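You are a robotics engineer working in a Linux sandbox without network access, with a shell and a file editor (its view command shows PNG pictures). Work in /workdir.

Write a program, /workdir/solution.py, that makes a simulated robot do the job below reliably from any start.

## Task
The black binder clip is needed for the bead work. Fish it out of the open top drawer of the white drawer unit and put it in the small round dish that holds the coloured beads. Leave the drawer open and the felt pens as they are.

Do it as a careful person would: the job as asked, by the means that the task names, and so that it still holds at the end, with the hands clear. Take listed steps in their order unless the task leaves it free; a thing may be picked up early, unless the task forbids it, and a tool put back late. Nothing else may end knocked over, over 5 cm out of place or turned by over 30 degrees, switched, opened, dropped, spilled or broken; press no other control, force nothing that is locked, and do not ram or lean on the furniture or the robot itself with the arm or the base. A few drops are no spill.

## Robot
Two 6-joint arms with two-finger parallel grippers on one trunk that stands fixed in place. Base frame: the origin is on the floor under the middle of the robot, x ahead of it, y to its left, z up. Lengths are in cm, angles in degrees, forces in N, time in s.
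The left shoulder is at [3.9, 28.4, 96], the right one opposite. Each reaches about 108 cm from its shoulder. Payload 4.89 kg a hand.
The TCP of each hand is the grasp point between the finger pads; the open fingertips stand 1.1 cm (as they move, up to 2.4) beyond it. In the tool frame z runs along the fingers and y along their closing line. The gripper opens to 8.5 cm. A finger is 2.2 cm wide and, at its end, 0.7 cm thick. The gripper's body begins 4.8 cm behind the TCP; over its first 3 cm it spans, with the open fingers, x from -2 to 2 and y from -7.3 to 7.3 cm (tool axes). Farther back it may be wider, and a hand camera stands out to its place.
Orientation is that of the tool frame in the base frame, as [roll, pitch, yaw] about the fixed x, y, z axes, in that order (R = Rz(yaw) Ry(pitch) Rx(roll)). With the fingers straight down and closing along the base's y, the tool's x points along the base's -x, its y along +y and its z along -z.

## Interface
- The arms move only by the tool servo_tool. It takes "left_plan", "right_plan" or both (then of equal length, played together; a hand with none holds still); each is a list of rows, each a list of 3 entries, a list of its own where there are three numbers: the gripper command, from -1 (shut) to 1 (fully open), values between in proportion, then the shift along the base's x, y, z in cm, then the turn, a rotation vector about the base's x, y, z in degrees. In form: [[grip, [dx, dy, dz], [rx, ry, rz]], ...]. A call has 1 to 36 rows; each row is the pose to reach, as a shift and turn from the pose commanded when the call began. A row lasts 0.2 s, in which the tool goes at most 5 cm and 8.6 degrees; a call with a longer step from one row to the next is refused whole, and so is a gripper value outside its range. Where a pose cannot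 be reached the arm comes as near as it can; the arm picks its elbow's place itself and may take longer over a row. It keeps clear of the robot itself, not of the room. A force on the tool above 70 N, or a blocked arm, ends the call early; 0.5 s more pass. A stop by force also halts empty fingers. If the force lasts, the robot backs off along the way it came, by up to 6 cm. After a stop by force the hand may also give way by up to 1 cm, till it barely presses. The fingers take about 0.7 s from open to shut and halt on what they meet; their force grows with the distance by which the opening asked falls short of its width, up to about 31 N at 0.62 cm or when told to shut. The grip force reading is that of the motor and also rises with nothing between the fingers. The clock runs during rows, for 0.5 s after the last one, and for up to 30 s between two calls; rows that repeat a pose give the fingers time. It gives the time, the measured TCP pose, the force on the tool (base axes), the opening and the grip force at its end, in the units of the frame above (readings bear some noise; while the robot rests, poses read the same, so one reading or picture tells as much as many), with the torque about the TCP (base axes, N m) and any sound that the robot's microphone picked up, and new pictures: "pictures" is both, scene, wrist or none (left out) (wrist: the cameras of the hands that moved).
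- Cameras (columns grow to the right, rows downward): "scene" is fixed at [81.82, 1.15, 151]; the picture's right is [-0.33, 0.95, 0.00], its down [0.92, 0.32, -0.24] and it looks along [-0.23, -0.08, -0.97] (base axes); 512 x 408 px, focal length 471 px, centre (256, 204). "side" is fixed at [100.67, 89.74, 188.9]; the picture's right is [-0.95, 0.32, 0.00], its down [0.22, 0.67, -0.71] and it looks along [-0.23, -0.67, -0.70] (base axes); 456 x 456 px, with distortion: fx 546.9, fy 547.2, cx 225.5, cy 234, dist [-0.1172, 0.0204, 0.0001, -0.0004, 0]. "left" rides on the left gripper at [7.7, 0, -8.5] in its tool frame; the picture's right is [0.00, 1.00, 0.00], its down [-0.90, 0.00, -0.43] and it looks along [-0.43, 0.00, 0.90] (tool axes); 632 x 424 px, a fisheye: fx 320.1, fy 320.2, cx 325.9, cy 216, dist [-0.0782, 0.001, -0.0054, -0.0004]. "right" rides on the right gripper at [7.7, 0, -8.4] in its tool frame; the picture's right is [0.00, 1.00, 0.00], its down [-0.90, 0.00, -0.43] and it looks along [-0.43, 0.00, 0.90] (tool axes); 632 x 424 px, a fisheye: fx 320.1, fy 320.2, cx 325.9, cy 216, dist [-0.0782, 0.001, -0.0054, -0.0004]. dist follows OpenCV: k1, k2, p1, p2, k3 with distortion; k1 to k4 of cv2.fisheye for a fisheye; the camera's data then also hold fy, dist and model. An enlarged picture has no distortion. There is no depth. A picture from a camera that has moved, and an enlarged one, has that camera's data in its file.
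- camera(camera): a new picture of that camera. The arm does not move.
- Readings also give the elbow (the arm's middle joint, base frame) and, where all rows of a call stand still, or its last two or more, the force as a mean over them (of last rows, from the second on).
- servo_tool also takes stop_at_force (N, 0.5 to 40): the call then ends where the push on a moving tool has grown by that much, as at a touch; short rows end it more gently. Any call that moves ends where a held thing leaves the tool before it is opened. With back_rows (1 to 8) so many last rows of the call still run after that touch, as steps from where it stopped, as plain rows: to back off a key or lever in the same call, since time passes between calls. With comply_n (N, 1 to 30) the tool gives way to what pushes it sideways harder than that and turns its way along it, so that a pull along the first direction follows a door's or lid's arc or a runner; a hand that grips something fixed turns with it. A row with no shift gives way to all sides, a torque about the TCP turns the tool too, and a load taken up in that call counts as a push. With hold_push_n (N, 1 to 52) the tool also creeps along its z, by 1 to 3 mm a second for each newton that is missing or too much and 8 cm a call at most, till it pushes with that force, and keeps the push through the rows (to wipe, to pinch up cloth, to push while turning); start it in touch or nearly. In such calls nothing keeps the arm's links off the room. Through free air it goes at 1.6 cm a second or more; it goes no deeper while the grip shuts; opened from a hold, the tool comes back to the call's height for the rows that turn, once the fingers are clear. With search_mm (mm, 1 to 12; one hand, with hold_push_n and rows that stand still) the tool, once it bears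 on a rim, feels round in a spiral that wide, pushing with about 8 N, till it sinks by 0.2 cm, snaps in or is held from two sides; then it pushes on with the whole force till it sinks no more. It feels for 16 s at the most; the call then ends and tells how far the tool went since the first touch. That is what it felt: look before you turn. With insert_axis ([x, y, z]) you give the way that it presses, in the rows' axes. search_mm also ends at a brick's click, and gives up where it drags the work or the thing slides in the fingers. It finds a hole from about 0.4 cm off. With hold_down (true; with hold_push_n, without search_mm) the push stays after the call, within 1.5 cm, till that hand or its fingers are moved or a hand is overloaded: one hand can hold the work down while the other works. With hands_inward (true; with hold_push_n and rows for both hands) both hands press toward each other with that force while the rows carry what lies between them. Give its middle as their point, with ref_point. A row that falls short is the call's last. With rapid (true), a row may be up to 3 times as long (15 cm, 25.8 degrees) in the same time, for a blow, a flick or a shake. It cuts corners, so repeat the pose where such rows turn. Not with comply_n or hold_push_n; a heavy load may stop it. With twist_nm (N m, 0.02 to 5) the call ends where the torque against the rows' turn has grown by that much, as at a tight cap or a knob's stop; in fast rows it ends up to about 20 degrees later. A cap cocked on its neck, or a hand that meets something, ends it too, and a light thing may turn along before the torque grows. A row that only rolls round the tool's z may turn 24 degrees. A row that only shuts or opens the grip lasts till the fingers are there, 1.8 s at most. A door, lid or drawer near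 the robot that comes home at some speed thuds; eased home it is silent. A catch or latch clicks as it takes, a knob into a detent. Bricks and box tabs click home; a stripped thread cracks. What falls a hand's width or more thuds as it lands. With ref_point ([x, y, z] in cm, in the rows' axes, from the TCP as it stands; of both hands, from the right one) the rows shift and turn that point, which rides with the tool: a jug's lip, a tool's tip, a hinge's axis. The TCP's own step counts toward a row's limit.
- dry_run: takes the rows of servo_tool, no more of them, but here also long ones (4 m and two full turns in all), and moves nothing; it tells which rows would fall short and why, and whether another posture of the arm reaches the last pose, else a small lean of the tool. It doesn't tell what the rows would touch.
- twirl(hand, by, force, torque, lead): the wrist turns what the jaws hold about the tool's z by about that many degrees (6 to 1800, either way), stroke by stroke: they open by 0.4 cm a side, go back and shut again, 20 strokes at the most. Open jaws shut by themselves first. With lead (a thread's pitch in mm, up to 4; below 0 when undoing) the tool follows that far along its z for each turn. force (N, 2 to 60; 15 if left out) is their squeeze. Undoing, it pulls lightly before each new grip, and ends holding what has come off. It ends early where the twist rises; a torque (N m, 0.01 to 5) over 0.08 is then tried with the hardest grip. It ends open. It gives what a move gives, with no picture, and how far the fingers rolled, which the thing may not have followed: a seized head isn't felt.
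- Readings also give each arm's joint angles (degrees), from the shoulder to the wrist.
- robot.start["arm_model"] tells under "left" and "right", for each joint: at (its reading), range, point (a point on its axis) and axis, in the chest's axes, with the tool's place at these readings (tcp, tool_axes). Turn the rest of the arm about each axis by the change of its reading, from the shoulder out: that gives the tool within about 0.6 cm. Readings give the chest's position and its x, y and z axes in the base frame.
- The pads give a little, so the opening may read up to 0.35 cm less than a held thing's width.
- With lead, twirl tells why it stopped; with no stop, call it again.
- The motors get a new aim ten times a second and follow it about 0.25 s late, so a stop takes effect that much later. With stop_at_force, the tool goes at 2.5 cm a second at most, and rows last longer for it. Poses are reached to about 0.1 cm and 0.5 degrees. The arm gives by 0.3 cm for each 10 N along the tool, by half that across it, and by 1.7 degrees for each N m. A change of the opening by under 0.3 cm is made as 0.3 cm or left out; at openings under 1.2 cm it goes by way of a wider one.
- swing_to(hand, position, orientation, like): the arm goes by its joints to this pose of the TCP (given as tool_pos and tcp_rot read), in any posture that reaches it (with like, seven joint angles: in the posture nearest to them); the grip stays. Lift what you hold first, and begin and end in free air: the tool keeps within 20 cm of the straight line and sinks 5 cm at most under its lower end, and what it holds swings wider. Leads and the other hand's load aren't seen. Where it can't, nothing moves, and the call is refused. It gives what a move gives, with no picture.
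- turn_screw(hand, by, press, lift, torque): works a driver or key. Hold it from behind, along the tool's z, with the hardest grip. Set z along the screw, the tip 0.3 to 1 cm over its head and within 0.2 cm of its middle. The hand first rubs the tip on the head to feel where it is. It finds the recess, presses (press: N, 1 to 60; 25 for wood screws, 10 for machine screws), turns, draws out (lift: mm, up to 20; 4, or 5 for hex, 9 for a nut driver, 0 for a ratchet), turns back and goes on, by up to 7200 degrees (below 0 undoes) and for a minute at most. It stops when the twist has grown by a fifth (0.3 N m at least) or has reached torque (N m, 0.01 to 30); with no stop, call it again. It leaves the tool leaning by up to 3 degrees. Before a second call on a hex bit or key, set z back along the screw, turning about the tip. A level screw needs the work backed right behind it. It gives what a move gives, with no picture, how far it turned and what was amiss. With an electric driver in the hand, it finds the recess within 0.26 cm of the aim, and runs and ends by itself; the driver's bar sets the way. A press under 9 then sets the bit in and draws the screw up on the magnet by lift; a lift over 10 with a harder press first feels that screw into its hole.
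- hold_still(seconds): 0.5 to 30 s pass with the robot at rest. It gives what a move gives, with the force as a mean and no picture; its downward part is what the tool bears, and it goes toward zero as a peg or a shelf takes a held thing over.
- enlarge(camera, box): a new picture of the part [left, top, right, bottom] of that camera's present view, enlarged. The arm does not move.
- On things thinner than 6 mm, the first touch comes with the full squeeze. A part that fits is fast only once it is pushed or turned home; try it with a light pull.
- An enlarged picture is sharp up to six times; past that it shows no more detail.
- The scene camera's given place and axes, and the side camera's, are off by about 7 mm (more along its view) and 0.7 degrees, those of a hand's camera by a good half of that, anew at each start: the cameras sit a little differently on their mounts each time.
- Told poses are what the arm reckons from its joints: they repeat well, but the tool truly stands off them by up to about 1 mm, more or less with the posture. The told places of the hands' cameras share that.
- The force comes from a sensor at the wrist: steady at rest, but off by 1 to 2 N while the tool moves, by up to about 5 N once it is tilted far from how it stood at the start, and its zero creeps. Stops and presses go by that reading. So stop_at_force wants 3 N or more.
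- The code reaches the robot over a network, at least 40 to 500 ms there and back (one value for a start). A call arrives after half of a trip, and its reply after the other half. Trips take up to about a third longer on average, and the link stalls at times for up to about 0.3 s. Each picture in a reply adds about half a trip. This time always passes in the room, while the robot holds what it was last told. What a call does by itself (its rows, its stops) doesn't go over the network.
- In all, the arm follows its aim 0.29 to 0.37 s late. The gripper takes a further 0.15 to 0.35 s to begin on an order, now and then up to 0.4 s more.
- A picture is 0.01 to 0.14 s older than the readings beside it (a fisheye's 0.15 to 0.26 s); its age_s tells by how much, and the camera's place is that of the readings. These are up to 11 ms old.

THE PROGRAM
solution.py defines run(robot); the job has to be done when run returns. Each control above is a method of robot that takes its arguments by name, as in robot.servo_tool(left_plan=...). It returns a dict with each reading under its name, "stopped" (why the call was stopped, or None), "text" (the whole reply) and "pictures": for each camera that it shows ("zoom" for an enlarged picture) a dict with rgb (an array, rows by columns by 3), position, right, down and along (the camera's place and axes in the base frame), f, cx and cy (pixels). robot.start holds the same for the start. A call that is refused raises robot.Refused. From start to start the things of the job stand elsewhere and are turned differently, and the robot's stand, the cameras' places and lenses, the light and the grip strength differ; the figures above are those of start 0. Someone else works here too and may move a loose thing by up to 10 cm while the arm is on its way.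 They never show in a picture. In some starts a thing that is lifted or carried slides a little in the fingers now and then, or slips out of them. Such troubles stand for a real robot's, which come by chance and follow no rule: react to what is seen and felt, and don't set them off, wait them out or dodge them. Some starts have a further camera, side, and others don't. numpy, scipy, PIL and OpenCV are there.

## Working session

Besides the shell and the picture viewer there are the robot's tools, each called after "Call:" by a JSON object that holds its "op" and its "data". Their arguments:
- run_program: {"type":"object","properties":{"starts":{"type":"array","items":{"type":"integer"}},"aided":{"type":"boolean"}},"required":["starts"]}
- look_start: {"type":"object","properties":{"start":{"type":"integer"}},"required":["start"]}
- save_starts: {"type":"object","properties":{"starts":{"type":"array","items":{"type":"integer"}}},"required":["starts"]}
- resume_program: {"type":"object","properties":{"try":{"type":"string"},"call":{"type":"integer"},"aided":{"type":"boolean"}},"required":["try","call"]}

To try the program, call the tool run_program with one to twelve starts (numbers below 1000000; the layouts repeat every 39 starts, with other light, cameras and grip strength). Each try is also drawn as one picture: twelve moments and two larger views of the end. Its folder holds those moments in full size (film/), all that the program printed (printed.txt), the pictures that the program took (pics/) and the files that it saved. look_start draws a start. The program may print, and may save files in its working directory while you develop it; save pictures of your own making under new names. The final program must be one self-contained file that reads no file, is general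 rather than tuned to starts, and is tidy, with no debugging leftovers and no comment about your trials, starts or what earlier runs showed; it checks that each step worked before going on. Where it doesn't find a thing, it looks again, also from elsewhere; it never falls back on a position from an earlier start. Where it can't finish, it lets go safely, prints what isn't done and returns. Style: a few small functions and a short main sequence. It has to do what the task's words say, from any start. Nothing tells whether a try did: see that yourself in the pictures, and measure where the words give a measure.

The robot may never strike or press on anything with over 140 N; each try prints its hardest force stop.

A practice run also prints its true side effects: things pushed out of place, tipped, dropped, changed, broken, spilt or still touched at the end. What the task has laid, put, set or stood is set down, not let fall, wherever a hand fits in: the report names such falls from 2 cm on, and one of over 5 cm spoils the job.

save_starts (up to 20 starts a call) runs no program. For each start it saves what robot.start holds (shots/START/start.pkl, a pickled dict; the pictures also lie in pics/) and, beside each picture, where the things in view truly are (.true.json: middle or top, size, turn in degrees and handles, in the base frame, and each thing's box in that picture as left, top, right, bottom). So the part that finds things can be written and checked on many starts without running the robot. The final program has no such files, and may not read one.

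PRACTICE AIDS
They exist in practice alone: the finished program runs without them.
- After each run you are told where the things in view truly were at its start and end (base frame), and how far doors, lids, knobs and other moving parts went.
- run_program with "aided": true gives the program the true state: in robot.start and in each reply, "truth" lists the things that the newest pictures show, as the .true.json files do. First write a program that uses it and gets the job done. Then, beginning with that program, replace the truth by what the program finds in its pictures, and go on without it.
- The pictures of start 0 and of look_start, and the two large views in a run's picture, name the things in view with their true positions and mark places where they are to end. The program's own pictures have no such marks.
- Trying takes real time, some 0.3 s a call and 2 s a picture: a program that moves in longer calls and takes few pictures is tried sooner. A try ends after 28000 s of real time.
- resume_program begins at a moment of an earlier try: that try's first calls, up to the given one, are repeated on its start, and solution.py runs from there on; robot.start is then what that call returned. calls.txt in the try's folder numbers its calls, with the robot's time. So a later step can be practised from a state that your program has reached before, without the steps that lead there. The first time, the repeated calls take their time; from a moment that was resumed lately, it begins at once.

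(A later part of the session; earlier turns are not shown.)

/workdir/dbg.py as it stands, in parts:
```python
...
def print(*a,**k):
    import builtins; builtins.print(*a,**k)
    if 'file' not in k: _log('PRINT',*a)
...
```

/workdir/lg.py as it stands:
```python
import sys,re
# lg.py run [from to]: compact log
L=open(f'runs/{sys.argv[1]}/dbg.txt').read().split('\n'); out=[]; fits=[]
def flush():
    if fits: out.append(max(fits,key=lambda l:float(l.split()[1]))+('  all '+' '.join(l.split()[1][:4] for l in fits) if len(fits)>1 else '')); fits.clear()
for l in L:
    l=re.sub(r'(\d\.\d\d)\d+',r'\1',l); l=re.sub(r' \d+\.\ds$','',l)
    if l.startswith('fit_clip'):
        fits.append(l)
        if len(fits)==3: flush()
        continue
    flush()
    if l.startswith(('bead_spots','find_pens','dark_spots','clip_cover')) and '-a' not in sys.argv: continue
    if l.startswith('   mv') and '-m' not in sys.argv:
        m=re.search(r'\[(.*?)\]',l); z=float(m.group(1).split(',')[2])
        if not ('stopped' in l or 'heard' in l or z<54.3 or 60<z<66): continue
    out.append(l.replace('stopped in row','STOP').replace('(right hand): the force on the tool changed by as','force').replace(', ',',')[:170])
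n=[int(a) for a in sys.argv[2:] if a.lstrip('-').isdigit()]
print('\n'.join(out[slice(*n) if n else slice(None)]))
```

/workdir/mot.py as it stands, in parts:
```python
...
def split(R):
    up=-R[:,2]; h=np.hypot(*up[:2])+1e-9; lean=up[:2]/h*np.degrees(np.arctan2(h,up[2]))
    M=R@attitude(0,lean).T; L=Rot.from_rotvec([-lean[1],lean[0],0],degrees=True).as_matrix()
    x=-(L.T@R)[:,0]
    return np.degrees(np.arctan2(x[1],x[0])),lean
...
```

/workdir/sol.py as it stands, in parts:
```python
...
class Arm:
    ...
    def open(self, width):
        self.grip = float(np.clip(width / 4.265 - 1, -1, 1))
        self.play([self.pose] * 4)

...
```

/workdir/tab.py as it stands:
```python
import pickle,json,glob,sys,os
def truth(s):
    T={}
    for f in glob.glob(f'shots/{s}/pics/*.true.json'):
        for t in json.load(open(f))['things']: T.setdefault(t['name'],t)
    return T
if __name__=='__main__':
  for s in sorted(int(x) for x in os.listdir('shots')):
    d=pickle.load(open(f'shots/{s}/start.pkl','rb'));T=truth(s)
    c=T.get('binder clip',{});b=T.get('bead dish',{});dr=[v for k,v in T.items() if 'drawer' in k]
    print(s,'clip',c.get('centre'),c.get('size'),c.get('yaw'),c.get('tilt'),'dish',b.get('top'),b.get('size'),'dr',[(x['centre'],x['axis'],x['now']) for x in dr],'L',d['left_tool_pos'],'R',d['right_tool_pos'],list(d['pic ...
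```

Call:
{"op": "run_program", "data": {"starts": [4,5,27,13,10,11,15,17,18,19]}}

```text
start 4: the program ran to its end; ended at 88 s after 68 calls; force stops 0; side effects: none; picture: runs/018_start4/film.png
truly, at the start (base frame, cm): binder clip middle [56.4, -3.9, 49.9], turned -90.0 degrees; bead dish top [87.2, -10.0, 60.4], turned -124.0 degrees; eraser middle [90.0, 44.0, 75.6], turned -60.0 degrees; pink felt pen middle [57.8, 10.3, 49.5], turned -168.0 degrees; orange felt pen middle [60.8, 10.3, 49.5], turned -168.0 degrees; purple felt pen middle [63.8, 10.3, 49.5], turned -168.0 degrees; teal felt pen middle [66.8, 10.3, 49.5], turned -168.0 degrees; brown felt pen middle [69.8, 10.3, 49.5], turned -168.0 degrees; wooden bead middle [86.3, -11.3, 61.0], turned -124.0 degrees; pink felt pen cap middle [57.9, 5.5, 49.5], turned -170.0 degrees; orange felt pen cap middle [60.9, 5.5, 49.5], turned -170.0 degrees; wooden bead middle [85.7, -9.6, 61.0], turned -124.0 degrees; purple felt pen cap middle [63.9, 5.5, 49.5], turned -170.0 degrees
truly, at the end (base frame, cm): binder clip middle [87.3, -10.5, 62.3], turned -96.0 degrees; bead dish top [87.2, -10.0, 60.4], turned -124.0 degrees; bead dish middle [87.2, -10.0, 61.6], turned -124.0 degrees; wooden bead middle [88.7, -9.5, 61.0], turned -124.0 degrees; wooden bead middle [87.1, -8.5, 61.0], turned -124.0 degrees; wooden bead middle [88.1, -11.2, 61.0], turned -124.0 degrees; wooden bead middle [85.7, -9.6, 61.0], turned -124.0 degrees; wooden bead middle [86.3, -11.3, 61.0], turned -124.0 degrees; cover of the winter sticker book middle [98.0, 14.0, 61.0], turned to -0.0 degrees (shut 0.0, open 183.0); winter sticker book middle [98.0, 14.0, 60.5], turned -86.0 degrees;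 top drawer unit drawer middle [70.8, 5.0, 50.3], slid to 30.0 (shut 0.0, open 45.5); brown felt pen cap middle [69.9, 5.5, 49.5], turned -170.0 degrees; teal felt pen cap middle [66.9, 5.5, 49.5], turned -170.0 degrees; white washi tape middle [122.0, 3.0, 60.7], turned -50.0 degrees; brown washi tape middle [124.0, -4.0, 60.7], turned -31.0 degrees; brown felt pen middle [69.8, 10.3, 49.5], turned -168.0 degrees
truly, parts that move: top drawer unit drawer slides from 0 (shut) to 455 (open) mm: 300 at the start, 300 to 300 on the way, 300 at the end; cover of the winter sticker book turns from 0 (shut) to 183 (open) degrees: -0 at the start, -0 to -0 on the way, -0 at the end
Setback: the fingers did not get hold of the clip.

start 5: the program ran to its end; ended at 56 s after 43 calls; force stops 0; side effects: none; picture: runs/018_start5/film.png
truly, at the start (base frame, cm): binder clip middle [77.3, -8.3, 49.9], turned -143.0 degrees; bead dish top [94.5, -8.2, 60.4], turned 153.0 degrees; orange felt pen middle [65.8, 10.3, 49.5], turned -168.0 degrees; purple felt pen middle [68.8, 10.3, 49.5], turned -168.0 degrees; pink felt pen middle [62.8, 10.3, 49.5], turned -168.0 degrees; teal felt pen middle [71.8, 10.3, 49.5], turned -168.0 degrees; brown felt pen middle [74.8, 10.3, 49.5], turned -168.0 degrees; orange felt pen cap middle [65.9, 5.5, 49.5], turned -170.0 degrees; purple felt pen cap middle [68.9, 5.5, 49.5], turned -170.0 degrees; pink felt pen cap middle [62.9, 5.5, 49.5], turned -170.0 degrees; teal felt pen cap middle [71.9, 5.5, 49.5], turned -170.0 degrees; eraser middle [95.0, 44.0, 75.6], turned -60.0 degrees; top drawer unit drawer middle [75.8, 5.0, 50.3], slid to 30.0 (shut 0.0, open 45.5); brown felt pen cap middle [74.9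, 5.5, 49.5], turned -170.0 degrees; cover of the winter sticker book middle [103.0, 14.0, 61.0], turned to -0.0 degrees (shut 0.0, open 183.0); winter sticker book middle [103.0, 14.0, 60.5], turned -86.0 degrees
truly, at the end (base frame, cm): binder clip middle [94.6, -8.0, 62.3], turned -135.0 degrees; bead dish top [94.5, -8.2, 60.4], turned 154.0 degrees; bead dish middle [94.5, -8.2, 61.6], turned 154.0 degrees; wooden bead middle [95.2, -9.5, 61.0], turned 154.0 degrees; wooden bead middle [96.0, -7.9, 61.0], turned 154.0 degrees; wooden bead middle [93.4, -9.3, 61.0], turned 154.0 degrees; wooden bead middle [94.7, -6.6, 61.0], turned 154.0 degrees; wooden bead middle [93.1, -7.5, 61.0], turned 154.0 degrees; cover of the winter sticker book middle [103.0, 14.0, 61.0], turned to -0.0 degrees (shut 0.0, open 183.0); winter sticker book middle [103.0, 14.0, 60.5], turned -86.0 degrees; top drawer unit drawer middle [75.8, 5.0, 50.3], slid to 30.0 (shut 0.0, open 45.5); brown felt pen cap middle [74.9, 5.5, 49.5], turned -170.0 degrees; white washi tape middle [127.0, 3.0, 60.7], turned -50.0 degrees; brown washi tape middle [129.0, -4.0, 60.7], turned -31.0 degrees; teal felt pen cap middle [71.9, 5.5, 49.5], turned -170.0 degrees; brown felt pen middle [74.8, 10.3, 49.5], turned -168.0 degrees
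truly, parts that move: top drawer unit drawer slides from 0 (shut) to 455 (open) mm: 300 at the start, 300 to 300 on the way, 300 at the end; cover of the winter sticker book turns from 0 (shut) to 183 (open) degrees: -0 at the start, -0 to -0 on the way, -0 at the end

start 27: the program ran to its end; ended at 51 s after 42 calls; force stops 0; side effects: none; picture: runs/018_start27/film.png
truly, at the start (base frame, cm): binder clip middle [58.9, -3.5, 49.9], turned -147.0 degrees; bead dish top [83.7, -8.1, 60.4], turned -85.0 degrees; wooden bead middle [83.8, -9.7, 61.0], turned -85.0 degrees; wooden bead middle [82.3, -8.7, 61.0], turned -85.0 degrees; bead dish middle [83.7, -8.1, 61.6], turned -85.0 degrees; wooden bead middle [85.2, -8.5, 61.0], turned -85.0 degrees; wooden bead middle [82.7, -6.9, 61.0], turned -85.0 degrees; wooden bead middle [84.5, -6.8, 61.0], turned -85.0 degrees; pink felt pen middle [57.8, 10.3, 49.5], turned -168.0 degrees; orange felt pen middle [60.8, 10.3, 49.5], turned -168.0 degrees
truly, at the end (base frame, cm): binder clip middle [83.6, -8.1, 62.3], turned -143.0 degrees; bead dish top [83.7, -8.1, 60.4], turned -85.0 degrees; bead dish middle [83.7, -8.1, 61.6], turned -85.0 degrees; wooden bead middle [84.5, -6.8, 61.0], turned -85.0 degrees; wooden bead middle [85.2, -8.4, 61.0], turned -85.0 degrees; wooden bead middle [82.7, -6.9, 61.0], turned -85.0 degrees; wooden bead middle [83.8, -9.7, 61.0], turned -85.0 degrees; wooden bead middle [82.3, -8.7, 61.0], turned -85.0 degrees; cover of the winter sticker book middle [98.0, 14.0, 61.0], turned to -0.0 degrees (shut 0.0, open 183.0); winter sticker book middle [98.0, 14.0, 60.5], turned -86.0 degrees; top drawer unit drawer middle [70.8, 5.0, 50.3],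 slid to 30.0 (shut 0.0, open 45.5); brown felt pen cap middle [69.9, 5.5, 49.5], turned -170.0 degrees; teal felt pen cap middle [66.9, 5.5, 49.5], turned -170.0 degrees; brown felt pen middle [69.8, 10.3, 49.5], turned -168.0 degrees; purple felt pen cap middle [63.9, 5.5, 49.5], turned -170.0 degrees; teal felt pen middle [66.8, 10.3, 49.5], turned -168.0 degrees
truly, parts that move: top drawer unit drawer slides from 0 (shut) to 455 (open) mm: 300 at the start, 300 to 300 on the way, 300 at the end; cover of the winter sticker book turns from 0 (shut) to 183 (open) degrees: -0 at the start, -0 to -0 on the way, -0 at the end

start 13: the program ran to its end; ended at 75 s after 49 calls; force stops 0; side effects: none; picture: runs/018_start13/film.png
truly, at the start (base frame, cm): binder clip middle [54.7, -4.1, 49.9], turned -28.0 degrees; bead dish top [85.4, -11.4, 60.4], turned -114.0 degrees; eraser middle [85.0, 44.0, 75.6], turned -60.0 degrees; sticky notes middle [96.0, 43.0, 75.5], turned -82.0 degrees; cover of the winter sticker book middle [93.0, 14.0, 61.0], turned to -0.0 degrees (shut 0.0, open 183.0); winter sticker book middle [93.0, 14.0, 60.5], turned -86.0 degrees; planner cover middle [90.0, 58.4, 76.6], turned to -0.0 degrees (shut 0.0, open 178.0); brown felt pen middle [64.8, 10.3, 49.5], turned -168.0 degrees; disc-bound planner middle [90.0, 59.3, 76.0], turned -90.0 degrees; teal felt pen middle [61.8, 10.3, 49.5], turned -168.0 degrees; top drawer unit drawer middle [65.8, 5.0, 50.3], slid to 30.0 (shut 0.0, open 45.5); purple felt pen middle [58.8, 10.3, 49.5], turned -168.0 degrees; brown felt pen cap middle [64.9, 5.5, 49.5], turned -170.0 degrees; wooden bead middle [85.1, -9.9, 61.0], turned -114.0 degrees; red pen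 cap middle [106.9, 50.5, 75.9], turned -170.0 degrees; teal felt pen cap middle [61.9, 5.5, 49.5], turned -170.0 degrees
truly, at the end (base frame, cm): binder clip middle [85.3, -11.3, 62.3], turned -9.0 degrees; bead dish top [85.4, -11.4, 60.4], turned -114.0 degrees; bead dish middle [85.4, -11.4, 61.6], turned -114.0 degrees; wooden bead middle [86.7, -10.6, 61.0], turned -114.0 degrees; wooden bead middle [86.6, -12.4, 61.0], turned -114.0 degrees; wooden bead middle [85.1, -9.9, 61.0], turned -114.0 degrees; wooden bead middle [84.8, -12.8, 61.0], turned -114.0 degrees; wooden bead middle [83.9, -11.3, 61.0], turned -114.0 degrees; cover of the winter sticker book middle [93.0, 14.0, 61.0], turned to -0.0 degrees (shut 0.0, open 183.0); winter sticker book middle [93.0, 14.0, 60.5], turned -86.0 degrees; brown washi tape middle [119.0, -4.0, 60.7], turned -31.0 degrees; white washi tape middle [117.0, 3.0, 60.7], turned -50.0 degrees; top drawer unit drawer middle [65.8, 5.0, 50.3], slid to 30.0 (shut 0.0, open 45.5); brown felt pen cap middle [64.9, 5.5, 49.5], turned -170.0 degrees; orange washi tape middle [119.0, 10.0, 60.7], turned -43.0 degrees; teal felt pen cap middle [61.9, 5.5, 49.5], turned -170.0 degrees
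truly, parts that move: cover of the winter sticker book turns from 0 (shut) to 183 (open) degrees: -0 at the start, -0 to -0 on the way, -0 at the end; planner cover turns from 0 (shut) to 178 (open) degrees: -0 at the start, -0 to -0 on the way, -0 at the end; top drawer unit drawer slides from 0 (shut) to 455 (open) mm: 300 at the start, 300 to 300 on the way, 300 at the end

start 10: the program ran to its end; ended at 66 s after 43 calls; force stops 0; side effects: none; picture: runs/018_start10/film.png
truly, at the start (base frame, cm): binder clip middle [77.5, 0.7, 49.9], turned -116.0 degrees; bead dish top [86.2, 0.3, 60.4], turned -13.0 degrees; eraser middle [90.0, 44.0, 75.6], turned -60.0 degrees; sticky notes middle [101.0, 43.0, 75.5], turned -82.0 degrees; wooden bead middle [84.8, -0.3, 61.0], turned -13.0 degrees; wooden bead middle [86.4, -1.3, 61.0], turned -13.0 degrees; bead dish middle [86.2, 0.3, 61.6], turned -13.0 degrees; wooden bead middle [85.2, 1.4, 61.0], turned -13.0 degrees; planner cover middle [95.0, 58.4, 76.6], turned to -0.0 degrees (shut 0.0, open 178.0); wooden bead middle [87.7, -0.1, 61.0], turned -13.0 degrees; disc-bound planner middle [95.0, 59.3, 76.0], turned -90.0 degrees; wooden bead middle [87.0, 1.6, 61.0], turned -13.0 degrees
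truly, at the end (base frame, cm): binder clip middle [86.3, 0.1, 62.3], turned -131.0 degrees; bead dish top [86.2, 0.3, 60.4], turned -12.0 degrees; bead dish middle [86.2, 0.3, 61.6], turned -12.0 degrees; wooden bead middle [84.8, -0.3, 61.0], turned -12.0 degrees; wooden bead middle [86.3, -1.3, 61.0], turned -12.0 degrees; wooden bead middle [85.2, 1.4, 61.0], turned -12.0 degrees; wooden bead middle [87.7, 0.0, 61.0], turned -12.0 degrees; wooden bead middle [87.0, 1.6, 61.0], turned -12.0 degrees; cover of the winter sticker book middle [98.0, 14.0, 61.0], turned to -0.0 degrees (shut 0.0, open 183.0); winter sticker book middle [98.0, 14.0, 60.5], turned -86.0 degrees; top drawer unit drawer middle [70.8, 5.0, 50.3], slid to 30.0 (shut 0.0, open 45.5); brown felt pen cap middle [69.9, 5.5, 49.5], turned -170.0 degrees; teal felt pen cap middle [66.9, 5.5, 49.5], turned -170.0 degrees; brown felt pen middle [69.8, 10.3, 49.5], turned -168.0 degrees; purple felt pen cap middle [63.9, 5.5, 49.5], turned -170.0 degrees; teal felt pen middle [66.8, 10.3, 49.5], turned -168.0 degrees
truly, parts that move: planner cover turns from 0 (shut) to 178 (open) degrees: -0 at the start, -0 to -0 on the way, -0 at the end; top drawer unit drawer slides from 0 (shut) to 455 (open) mm: 300 at the start, 300 to 300 on the way, 300 at the end; cover of the winter sticker book turns from 0 (shut) to 183 (open) degrees: -0 at the start, -0 to -0 on the way, -0 at the end

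start 11: the program ran to its end; ended at 99 s after 63 calls; force stops 0; side effects: none; picture: runs/018_start11/film.png
truly, at the start (base frame, cm): binder clip middle [68.5, -12.1, 49.9], turned -147.0 degrees; bead dish top [89.8, -7.7, 60.4], turned 148.0 degrees; pink felt pen middle [57.8, 5.3, 49.5], turned -168.0 degrees; orange felt pen middle [60.8, 5.3, 49.5], turned -168.0 degrees; purple felt pen middle [63.8, 5.3, 49.5], turned -168.0 degrees; pink felt pen cap middle [57.9, 0.5, 49.5], turned -170.0 degrees; orange felt pen cap middle [60.9, 0.5, 49.5], turned -170.0 degrees; teal felt pen middle [66.8, 5.3, 49.5], turned -168.0 degrees; purple felt pen cap middle [63.9, 0.5, 49.5], turned -170.0 degrees; brown felt pen middle [69.8, 5.3, 49.5], turned -168.0 degrees; teal felt pen cap middle [66.9, 0.5, 49.5], turned -170.0 degrees; top drawer unit drawer middle [70.8, 0.0, 50.3], slid to 30.0 (shut 0.0, open 45.5); brown felt pen cap middle [69.9, 0.5, 49.5], turned -170.0 degrees; wooden bead middle [88.6, -8.7, 61.0], turned 148.0 degrees; wooden bead middle [90.4, -9.1, 61.0], turned 148.0 degrees; bead dish middle [89.8, -7.7, 61.6], turned 148.0 degrees
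truly, at the end (base frame, cm): binder clip middle [90.0, -8.0, 62.3], turned -148.0 degrees; bead dish top [89.8, -7.7, 60.4], turned 148.0 degrees; bead dish middle [89.8, -7.7, 61.6], turned 148.0 degrees; wooden bead middle [91.3, -7.6, 61.0], turned 148.0 degrees; wooden bead middle [90.2, -6.2, 61.0], turned 147.0 degrees; wooden bead middle [90.4, -9.1, 61.0], turned 147.0 degrees; wooden bead middle [88.5, -6.9, 61.0], turned 148.0 degrees; wooden bead middle [88.6, -8.7, 61.0], turned 148.0 degrees; cover of the winter sticker book middle [98.0, 9.0, 61.0], turned to -0.0 degrees (shut 0.0, open 183.0); winter sticker book middle [98.0, 9.0, 60.5], turned -86.0 degrees; white washi tape middle [122.0, -2.0, 60.7], turned -50.0 degrees; top drawer unit drawer middle [70.8, 0.0, 50.3], slid to 30.0 (shut 0.0, open 45.5); brown washi tape middle [124.0, -9.0, 60.7], turned -31.0 degrees; brown felt pen cap middle [69.9, 0.5, 49.5], turned -170.0 degrees; brown felt pen middle [69.8, 5.3, 49.5], turned -168.0 degrees; teal felt pen cap middle [66.9, 0.5, 49.5], turned -170.0 degrees
truly, parts that move: top drawer unit drawer slides from 0 (shut) to 455 (open) mm: 300 at the start, 300 to 300 on the way, 300 at the end; cover of the winter sticker book turns from 0 (shut) to 183 (open) degrees: -0 at the start, -0 to -0 on the way, -0 at the end
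Setback: the fingers did not get hold of the clip.

start 15: the program ran to its end; ended at 64 s after 44 calls; force stops 0; side effects: none; picture: runs/018_start15/film.png
truly, at the start (base frame, cm): binder clip middle [69.3, -8.8, 49.9], turned 99.0 degrees; bead dish top [87.5, -15.7, 60.4], turned 3.0 degrees; eraser middle [90.0, 39.0, 75.6], turned -60.0 degrees; sticky notes middle [101.0, 38.0, 75.5], turned -82.0 degrees; cover of the winter sticker book middle [98.0, 9.0, 61.0], turned to -0.0 degrees (shut 0.0, open 183.0); winter sticker book middle [98.0, 9.0, 60.5], turned -86.0 degrees; brown felt pen middle [69.8, 5.3, 49.5], turned -168.0 degrees; teal felt pen middle [66.8, 5.3, 49.5], turned -168.0 degrees; purple felt pen middle [63.8, 5.3, 49.5], turned -168.0 degrees; orange felt pen middle [60.8, 5.3, 49.5], turned -168.0 degrees; top drawer unit drawer middle [70.8, 0.0, 50.3], slid to 30.0 (shut 0.0, open 45.5); pink felt pen middle [57.8, 5.3, 49.5], turned -168.0 degrees; brown felt pen cap middle [69.9, 0.5, 49.5], turned -170.0 degrees; teal felt pen cap middle [66.9, 0.5, 49.5], turned -170.0 degrees; purple felt pen cap middle [63.9, 0.5, 49.5], turned -170.0 degrees
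truly, at the end (base frame, cm): binder clip middle [87.3, -16.0, 62.3], turned 137.0 degrees; bead dish top [87.5, -15.7, 60.4], turned 3.0 degrees; bead dish middle [87.5, -15.7, 61.6], turned 3.0 degrees; wooden bead middle [89.0, -15.6, 61.0], turned 3.0 degrees; wooden bead middle [87.9, -14.2, 61.0], turned 3.0 degrees; wooden bead middle [88.0, -17.2, 61.0], turned 3.0 degrees; wooden bead middle [86.2, -14.9, 61.0], turned 3.0 degrees; wooden bead middle [86.3, -16.7, 61.0], turned 3.0 degrees; cover of the winter sticker book middle [98.0, 9.0, 61.0], turned to -0.0 degrees (shut 0.0, open 183.0); winter sticker book middle [98.0, 9.0, 60.5], turned -86.0 degrees; top drawer unit drawer middle [70.8, 0.0, 50.3], slid to 30.0 (shut 0.0, open 45.5); brown felt pen cap middle [69.9, 0.5, 49.5], turned -170.0 degrees; white washi tape middle [122.0, -2.0, 60.7], turned -50.0 degrees; brown washi tape middle [124.0, -9.0, 60.7], turned -31.0 degrees; teal felt pen cap middle [66.9, 0.5, 49.5], turned -170.0 degrees; brown felt pen middle [69.8, 5.3, 49.5], turned -168.0 degrees
truly, parts that move: cover of the winter sticker book turns from 0 (shut) to 183 (open) degrees: -0 at the start, -0 to -0 on the way, -0 at the end; top drawer unit drawer slides from 0 (shut) to 455 (open) mm: 300 at the start, 300 to 300 on the way, 300 at the end

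start 17: the program ran to its end; ended at 116 s after 112 calls; force stops 0; side effects: none; picture: runs/018_start17/film.png
truly, at the start (base frame, cm): binder clip middle [59.7, -1.9, 49.9], turned -73.0 degrees; bead dish top [89.9, -5.1, 60.4], turned -116.0 degrees; pink felt pen middle [57.8, 10.3, 49.5], turned -168.0 degrees; orange felt pen middle [60.8, 10.3, 49.5], turned -168.0 degrees; purple felt pen middle [63.8, 10.3, 49.5], turned -168.0 degrees; teal felt pen middle [66.8, 10.3, 49.5], turned -168.0 degrees; brown felt pen middle [69.8, 10.3, 49.5], turned -168.0 degrees; pink felt pen cap middle [57.9, 5.5, 49.5], turned -170.0 degrees; orange felt pen cap middle [60.9, 5.5, 49.5], turned -170.0 degrees; purple felt pen cap middle [63.9, 5.5, 49.5], turned -170.0 degrees; teal felt pen cap middle [66.9, 5.5, 49.5], turned -170.0 degrees; top drawer unit drawer middle [70.8, 5.0, 50.3], slid to 30.0 (shut 0.0, open 45.5); brown felt pen cap middle [69.9, 5.5, 49.5], turned -170.0 degrees
truly, at the end (base frame, cm): binder clip middle [59.0, -8.8, 49.9], turned -74.0 degrees; bead dish top [89.9, -5.1, 60.4], turned -116.0 degrees; wooden bead middle [88.4, -4.9, 61.0], turned -116.0 degrees; wooden bead middle [89.6, -3.6, 61.0], turned -116.0 degrees; bead dish middle [89.9, -5.1, 61.6], turned -116.0 degrees; wooden bead middle [89.2, -6.5, 61.0], turned -116.0 degrees; wooden bead middle [91.3, -4.4, 61.0], turned -116.0 degrees; wooden bead middle [91.0, -6.2, 61.0], turned -116.0 degrees; top drawer unit drawer middle [70.8, 5.0, 50.3], slid to 30.0 (shut 0.0, open 45.5); brown felt pen cap middle [69.9, 5.5, 49.5], turned -170.0 degrees; teal felt pen cap middle [66.9, 5.5, 49.5], turned -170.0 degrees; purple felt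 pen cap middle [63.9, 5.5, 49.5], turned -170.0 degrees; brown felt pen middle [69.8, 10.3, 49.5], turned -168.0 degrees; teal felt pen middle [66.8, 10.3, 49.5], turned -168.0 degrees; orange felt pen cap middle [60.9, 5.5, 49.5], turned -170.0 degrees; purple felt pen middle [63.8, 10.3, 49.5], turned -168.0 degrees
truly, parts that move: top drawer unit drawer slides from 0 (shut) to 455 (open) mm: 300 at the start, 300 to 300 on the way, 300 at the end; cover of the winter sticker book turns from 0 (shut) to 183 (open) degrees: -0 at the start, -0 to -0 on the way, -0 at the end
Setback: the clip is no longer where it was seen.
Setback: the fingers do not fit round the clip.
Setback: the fingers do not fit round the clip.
Setback: the fingers do not fit round the clip.
Setback: the fingers do not fit round the clip.
Setback: the fingers do not fit round the clip.
Setback: the fingers do not fit round the clip.
Setback: the fingers do not fit round the clip.
Setback: the fingers do not fit round the clip.
Setback: the fingers do not fit round the clip.
Not done: the clip was not seen to lie in the dish.

start 18: the program ran to its end; ended at 59 s after 44 calls; force stops 0; side effects: none; picture: runs/018_start18/film.png
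truly, at the start (base frame, cm): binder clip middle [66.6, -2.3, 49.9], turned -63.0 degrees; bead dish top [94.4, 0.1, 60.4], turned 91.0 degrees; sticky notes middle [106.0, 43.0, 75.5], turned -82.0 degrees; teal felt pen middle [71.8, 10.3, 49.5], turned -168.0 degrees; brown felt pen middle [74.8, 10.3, 49.5], turned -168.0 degrees; purple felt pen middle [68.8, 10.3, 49.5], turned -168.0 degrees; wooden bead middle [93.5, -1.2, 61.0], turned 91.0 degrees; orange felt pen middle [65.8, 10.3, 49.5], turned -168.0 degrees; wooden bead middle [92.9, 0.5, 61.0], turned 91.0 degrees; wooden bead middle [94.4, 1.6, 61.0], turned 91.0 degrees; pink felt pen middle [62.8, 10.3, 49.5], turned -168.0 degrees; wooden bead middle [95.3, -1.2, 61.0], turned 91.0 degrees; bead dish middle [94.4, 0.1, 61.6], turned 91.0 degrees; cover of the winter sticker book middle [103.0, 14.0, 61.0], turned to -0.0 degrees (shut 0.0, open 183.0); top drawer unit drawer middle [75.8, 5.0, 50.3], slid to 30.0 (shut 0.0, open 45.5); winter sticker book middle [103.0, 14.0, 60.5], turned -86.0 degrees
truly, at the end (base frame, cm): binder clip middle [94.2, 0.1, 62.3], turned 145.0 degrees; bead dish top [94.4, 0.1, 60.4], turned 91.0 degrees; wooden bead middle [93.5, -1.2, 61.0], turned 91.0 degrees; bead dish middle [94.4, 0.1, 61.6], turned 91.0 degrees; wooden bead middle [92.9, 0.5, 61.0], turned 91.0 degrees; wooden bead middle [95.3, -1.2, 61.0], turned 91.0 degrees; wooden bead middle [94.4, 1.6, 61.0], turned 91.0 degrees; wooden bead middle [95.9, 0.6, 61.0], turned 91.0 degrees; cover of the winter sticker book middle [103.0, 14.0, 61.0], turned to -0.0 degrees (shut 0.0, open 183.0); winter sticker book middle [103.0, 14.0, 60.5], turned -86.0 degrees; top drawer unit drawer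 middle [75.8, 5.0, 50.3], slid to 30.0 (shut 0.0, open 45.5); brown felt pen cap middle [74.9, 5.5, 49.5], turned -170.0 degrees; teal felt pen cap middle [71.9, 5.5, 49.5], turned -170.0 degrees; brown felt pen middle [74.8, 10.3, 49.5], turned -168.0 degrees; purple felt pen cap middle [68.9, 5.5, 49.5], turned -170.0 degrees; teal felt pen middle [71.8, 10.3, 49.5], turned -168.0 degrees
truly, parts that move: cover of the winter sticker book turns from 0 (shut) to 183 (open) degrees: -0 at the start, -0 to -0 on the way, -0 at the end; top drawer unit drawer slides from 0 (shut) to 455 (open) mm: 300 at the start, 300 to 300 on the way, 300 at the end

start 19: the program ran to its end; ended at 88 s after 64 calls; force stops 0; side effects: none; picture: runs/018_start19/film.png
truly, at the start (base frame, cm): binder clip middle [77.3, -0.6, 49.9], turned 100.0 degrees; bead dish top [91.4, -7.2, 60.4], turned 121.0 degrees; pink felt pen middle [62.8, 10.3, 49.5], turned -168.0 degrees; wooden bead middle [89.9, -7.6, 61.0], turned 121.0 degrees; orange felt pen middle [65.8, 10.3, 49.5], turned -168.0 degrees; wooden bead middle [91.3, -8.8, 61.0], turned 121.0 degrees; bead dish middle [91.4, -7.2, 61.6], turned 121.0 degrees; purple felt pen middle [68.8, 10.3, 49.5], turned -168.0 degrees; wooden bead middle [90.6, -5.9, 61.0], turned 121.0 degrees; wooden bead middle [92.8, -7.8, 61.0], turned 121.0 degrees; pink felt pen cap middle [62.9, 5.5, 49.5], turned -170.0 degrees; teal felt pen middle [71.8, 10.3, 49.5], turned -168.0 degrees; wooden bead middle [92.4, -6.0, 61.0], turned 121.0 degrees; orange felt pen cap middle [65.9, 5.5, 49.5], turned -170.0 degrees; brown felt pen middle [74.8, 10.3, 49.5], turned -168.0 degrees; purple felt pen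 cap middle [68.9, 5.5, 49.5], turned -170.0 degrees
truly, at the end (base frame, cm): binder clip middle [91.0, -7.6, 62.3], turned 142.0 degrees; bead dish top [91.4, -7.2, 60.4], turned 121.0 degrees; bead dish middle [91.4, -7.2, 61.6], turned 121.0 degrees; wooden bead middle [89.9, -7.6, 61.0], turned 121.0 degrees; wooden bead middle [91.3, -8.8, 61.0], turned 121.0 degrees; wooden bead middle [90.6, -5.9, 61.0], turned 121.0 degrees; wooden bead middle [92.8, -7.8, 61.0], turned 121.0 degrees; wooden bead middle [92.4, -6.0, 61.0], turned 121.0 degrees; cover of the winter sticker book middle [103.0, 14.0, 61.0], turned to -0.0 degrees (shut 0.0, open 183.0); winter sticker book middle [103.0, 14.0, 60.5], turned -86.0 degrees; top drawer unit drawer middle [75.8, 5.0, 50.3], slid to 30.0 (shut 0.0, open 45.5); brown felt pen cap middle [74.9, 5.5, 49.5], turned -170.0 degrees; teal felt pen cap middle [71.9, 5.5, 49.5], turned -170.0 degrees; brown felt pen middle [74.8, 10.3, 49.5], turned -168.0 degrees; purple felt pen cap middle [68.9, 5.5, 49.5], turned -170.0 degrees; teal felt pen middle [71.8, 10.3, 49.5], turned -168.0 degrees
truly, parts that move: top drawer unit drawer slides from 0 (shut) to 455 (open) mm: 300 at the start, 300 to 300 on the way, 300 at the end; cover of the winter sticker book turns from 0 (shut) to 183 (open) degrees: -0 at the start, -0 to -0 on the way, -0 at the end
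Setback: the fingers did not get hold of the clip.
```

```bash
cd /workdir && for s in 4 11 19; do echo == $s; python3 lg.py 018_start$s 0 99 | grep -v "fit_clip 0.[12]" | sed 's/ | true.*all/ all/' | head -16; done; echo == 17;  python3 lg.py 018_start17 0 99 | grep -v "fit_clip 0.[12]" | head -12
```

```text
== 4
find_unit [81.68,5.0,0.0,-0.5]
refine_unit [80.18,5.2,0.0,0.5]
fit_rim 0.82 [87.08,-9.95,60.0,0.0]
fit_clip 0.68 flat [54.55, -3.88, 49.0, -91.0]  all 0.68 0.60 0.43
plan_grasp [55.97,-3.91,51.64] h -1 p 10 r 0 w 3.2 op 4.4 gap 0.86 c 3.79
fit_clip 0.75 flat [54.6, -3.83, 49.0, -89.0]
   mv t 34.5 [56.03,-3.89,51.7] w 4.36 F [0.3,0.5,-0.1] 
   mv t 36.7 [56.04,-3.89,51.7] w 0.0 F [-0.3,0.7,-0.1] 
   mv t 39.0 [56.03,-3.89,51.7] w 4.36 F [0.0,0.7,0.0] 
PRINT Setback: the fingers did not get hold of the clip.
fit_rim 0.82 [87.08,-9.95,60.0,0.0]
fit_clip 0.74 flat [63.09, -5.49, 49.0, -89.0]  all 0.74 0.47 0.34
plan_grasp [62.89,-5.36,51.66] h 1 p 0 r 4 w 3.3 op 4.5 gap 0.92 c 2.19
fit_clip 0.80 flat [63.19, -5.49, 49.0, -89.0]
   mv t 63.2 [62.97,-5.34,51.66] w 4.51 F [-0.1,-0.1,-0.1] 
   mv t 65.5 [62.95,-5.35,51.66] w 3.23 F [0.3,-0.1,0.7] 
== 11
find_unit [82.02,-0.3,0.0,0.62]
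refine_unit [78.77,-0.2,0.0,0.12]
fit_rim 0.80 [89.67,-7.69,60.0,0.0]
fit_clip 0.72 flat [67.63, -10.92, 49.0, -146.0]  all 0.72 0.43 0.20
plan_grasp [67.8,-11.17,51.49] h -56 p 0 r 0 w 3.2 op 4.4 gap 1.35 c 0.28
fit_clip 0.79 flat [67.58, -10.97, 49.0, -147.0]
   mv t 35.1 [67.75,-11.21,51.5] w 4.44 F [-0.4,-0.4,0.3] 
   mv t 37.4 [67.74,-11.21,51.5] w 0.0 F [0.1,0.2,0.3] 
   mv t 39.7 [67.74,-11.21,51.5] w 4.4 F [-0.2,0.0,0.2] 
PRINT Setback: the fingers did not get hold of the clip.
fit_rim 0.81 [89.72,-7.69,60.0,0.0]
fit_clip 0.75 flat [74.19, -9.62, 49.0, -148.0]  all 0.75 0.43 0.23
plan_grasp [73.5,-8.52,51.62] h 122 p 42 r 0 w 3.2 op 4.4 gap 1.36 c 2.28
fit_clip 0.77 flat [73.99, -9.62, 49.0, -149.0]
   mv t 66.9 [72.23,-6.85,53.79] w 4.44 F [-0.9,-0.6,-1.7] 
   mv t 69.2 [73.34,-8.51,51.63] w 4.44 F [-1.0,-0.3,-1.6] 
== 19
find_unit [85.78,5.48,0.0,0.14]
refine_unit [85.23,4.73,0.0,-0.36]
fit_rim 0.87 [91.38,-7.2,60.0,0.0]
fit_clip 0.76 flat [78.94, -0.45, 49.0, 101.0]  all 0.76 0.43 0.30
plan_grasp [78.64,-0.51,51.49] h 371 p 0 r 0 w 3.2 op 4.4 gap 1.65 c 0.06
fit_clip 0.88 flat [79.04, -0.3, 49.0, 99.0]
   mv t 31.9 [78.76,-0.37,51.55] w 4.43 F [0.2,0.0,-0.4] 
   mv t 34.2 [78.76,-0.37,51.57] w 0.0 F [0.0,-0.1,0.3] 
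   mv t 36.5 [78.76,-0.37,51.57] w 4.37 F [0.1,0.0,0.2] 
PRINT Setback: the fingers did not get hold of the clip.
fit_rim 0.88 [91.33,-7.2,60.0,0.0]
fit_clip 0.80 flat [72.09, -2.9, 49.0, 101.0]  all 0.80 0.44 0.34
plan_grasp [71.8,-2.96,51.49] h 371 p 0 r 0 w 3.2 op 4.4 gap 2.47 c 0.07
fit_clip 0.88 flat [72.19, -2.7, 49.0, 100.0]
   mv t 61.3 [71.86,-2.69,51.53] w 4.37 F [0.0,0.3,-0.5] 
   mv t 63.5 [71.86,-2.7,51.55] w 3.19 F [0.0,0.1,-0.3] 
== 17
find_unit [80.95,3.62,0.0,0.64]
refine_unit [80.35,4.92,0.0,-0.11]
fit_rim 0.85 [89.8,-5.09,60.0,0.0]
fit_clip 0.73 flat [58.15, -2.57, 49.0, -72.0]  all 0.73 0.44 0.36
plan_grasp [58.73,-2.38,51.64] h 18 p 10 r 0 w 3.2 op 4.4 gap 1.72 c 0.39
fit_clip 0.02 flat [59.4, -4.32, 49.0, -71.0]
PRINT Setback: the clip is no longer where it was seen.
fit_rim 0.87 [89.8,-5.09,60.0,0.0]
fit_clip 0.81 flat [57.4, -9.46, 49.0, -75.0]  all 0.81 0.41 0.33
plan_grasp None
PRINT Setback: the fingers do not fit round the clip.
fit_rim 0.88 [89.8,-5.09,60.0,0.0]
```

```bash
cd /workdir && python3 - <<'E'
import glob,re,numpy as np
for f in sorted(glob.glob('runs/*/dbg.txt')):
    P=[np.array(eval(re.search(r'\[.*?\]',l).group(0))[:2]) for l in open(f) if l.startswith('fit_rim') and float(l.split()[1])>0.55]
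    if P and np.ptp(np.array(P),axis=0).max()>1.5: print('dish moved',f,np.ptp(np.array(P),axis=0))
E
(time OMP_NUM_THREADS=1 python3 t7.py moved 390 > o_moved.txt) 2>&1 | grep real; grep -c FAIL o_moved.txt; grep FAIL o_moved.txt; awk '{for(i=1;i<=NF;i++) if($i=="c" && $(i+1)+0>5.5) print}' o_moved.txt | cut -c1-100
```

```text
real	6m51.154s
12
18 [-22. -14.] -63 flat FAIL 1s
27 [-24.  -3.] -147 flat FAIL 1s
38 [-25. -13.] -102 flat FAIL 1s
18 [-23. -15.] -63 flat FAIL 1s
26 [-22. -14.] -59 flat FAIL 1s
7 [-14. -15.] -49 flat FAIL 1s
12 [-6. 14.] -156 flat FAIL 1s
16 [-24. -14.] -85 flat FAIL 1s
21 [-7. 13.] 63 flat FAIL 1s
36 [-21. -15.] 24 flat FAIL 1s
3 [  8. -12.] 127 flat SLIDE(None) FAIL 2s
26 [-22. -14.] -59 flat FAIL 1s
18 [-21. -15.] -63 flat [G sk 0 p 0 r -8 w 2.0 op 3.2 gap 0.6 c 7.4] 1s
22 [ -3. -15.] 36 flat SLIDE(None) [G sk 0 p 0 r 0 w 1.3 op 2.5 gap 0.7 c 5.8] 2s
21 [-6. 12.] 63 flat [G sk 0 p -34 r -0 w 2.1 op 3.3 gap 0.7 c 6.6] 1s
25 [-25.  -7.] -133 flat [G sk 15 p 0 r 0 w 1.6 op 2.8 gap 0.8 c 8.1] 1s
3 [  8. -11.] 127 flat SLIDE(None) [G sk 15 p -42 r -0 w 2.4 op 3.6 gap 1.4 c 8.2] 2s
7 [-17. -14.] -49 flat [G sk 15 p 0 r 0 w 1.6 op 2.8 gap 0.6 c 8.7] 1s
14 [ -7. -14.] 76 flat [G sk 0 p 10 r -8 w 2.0 op 3.2 gap 1.3 c 6.1] 1s
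7 [-25.  -7.] -49 flat [G sk -15 p 0 r 0 w 1.6 op 2.8 gap 0.6 c 8.6] 1s
24 [-20. -15.] -63 flat [G sk 0 p 0 r -4 w 2.0 op 3.2 gap 0.7 c 5.7] 1s
24 [-25.  -6.] -63 flat [G sk -15 p 10 r 0 w 3.5 op 4.7 gap 0.8 c 7.0] 2s
13 [-23. -15.] -28 flat [G sk 0 p 0 r -4 w 1.3 op 2.5 gap 0.7 c 6.5] 1s
```

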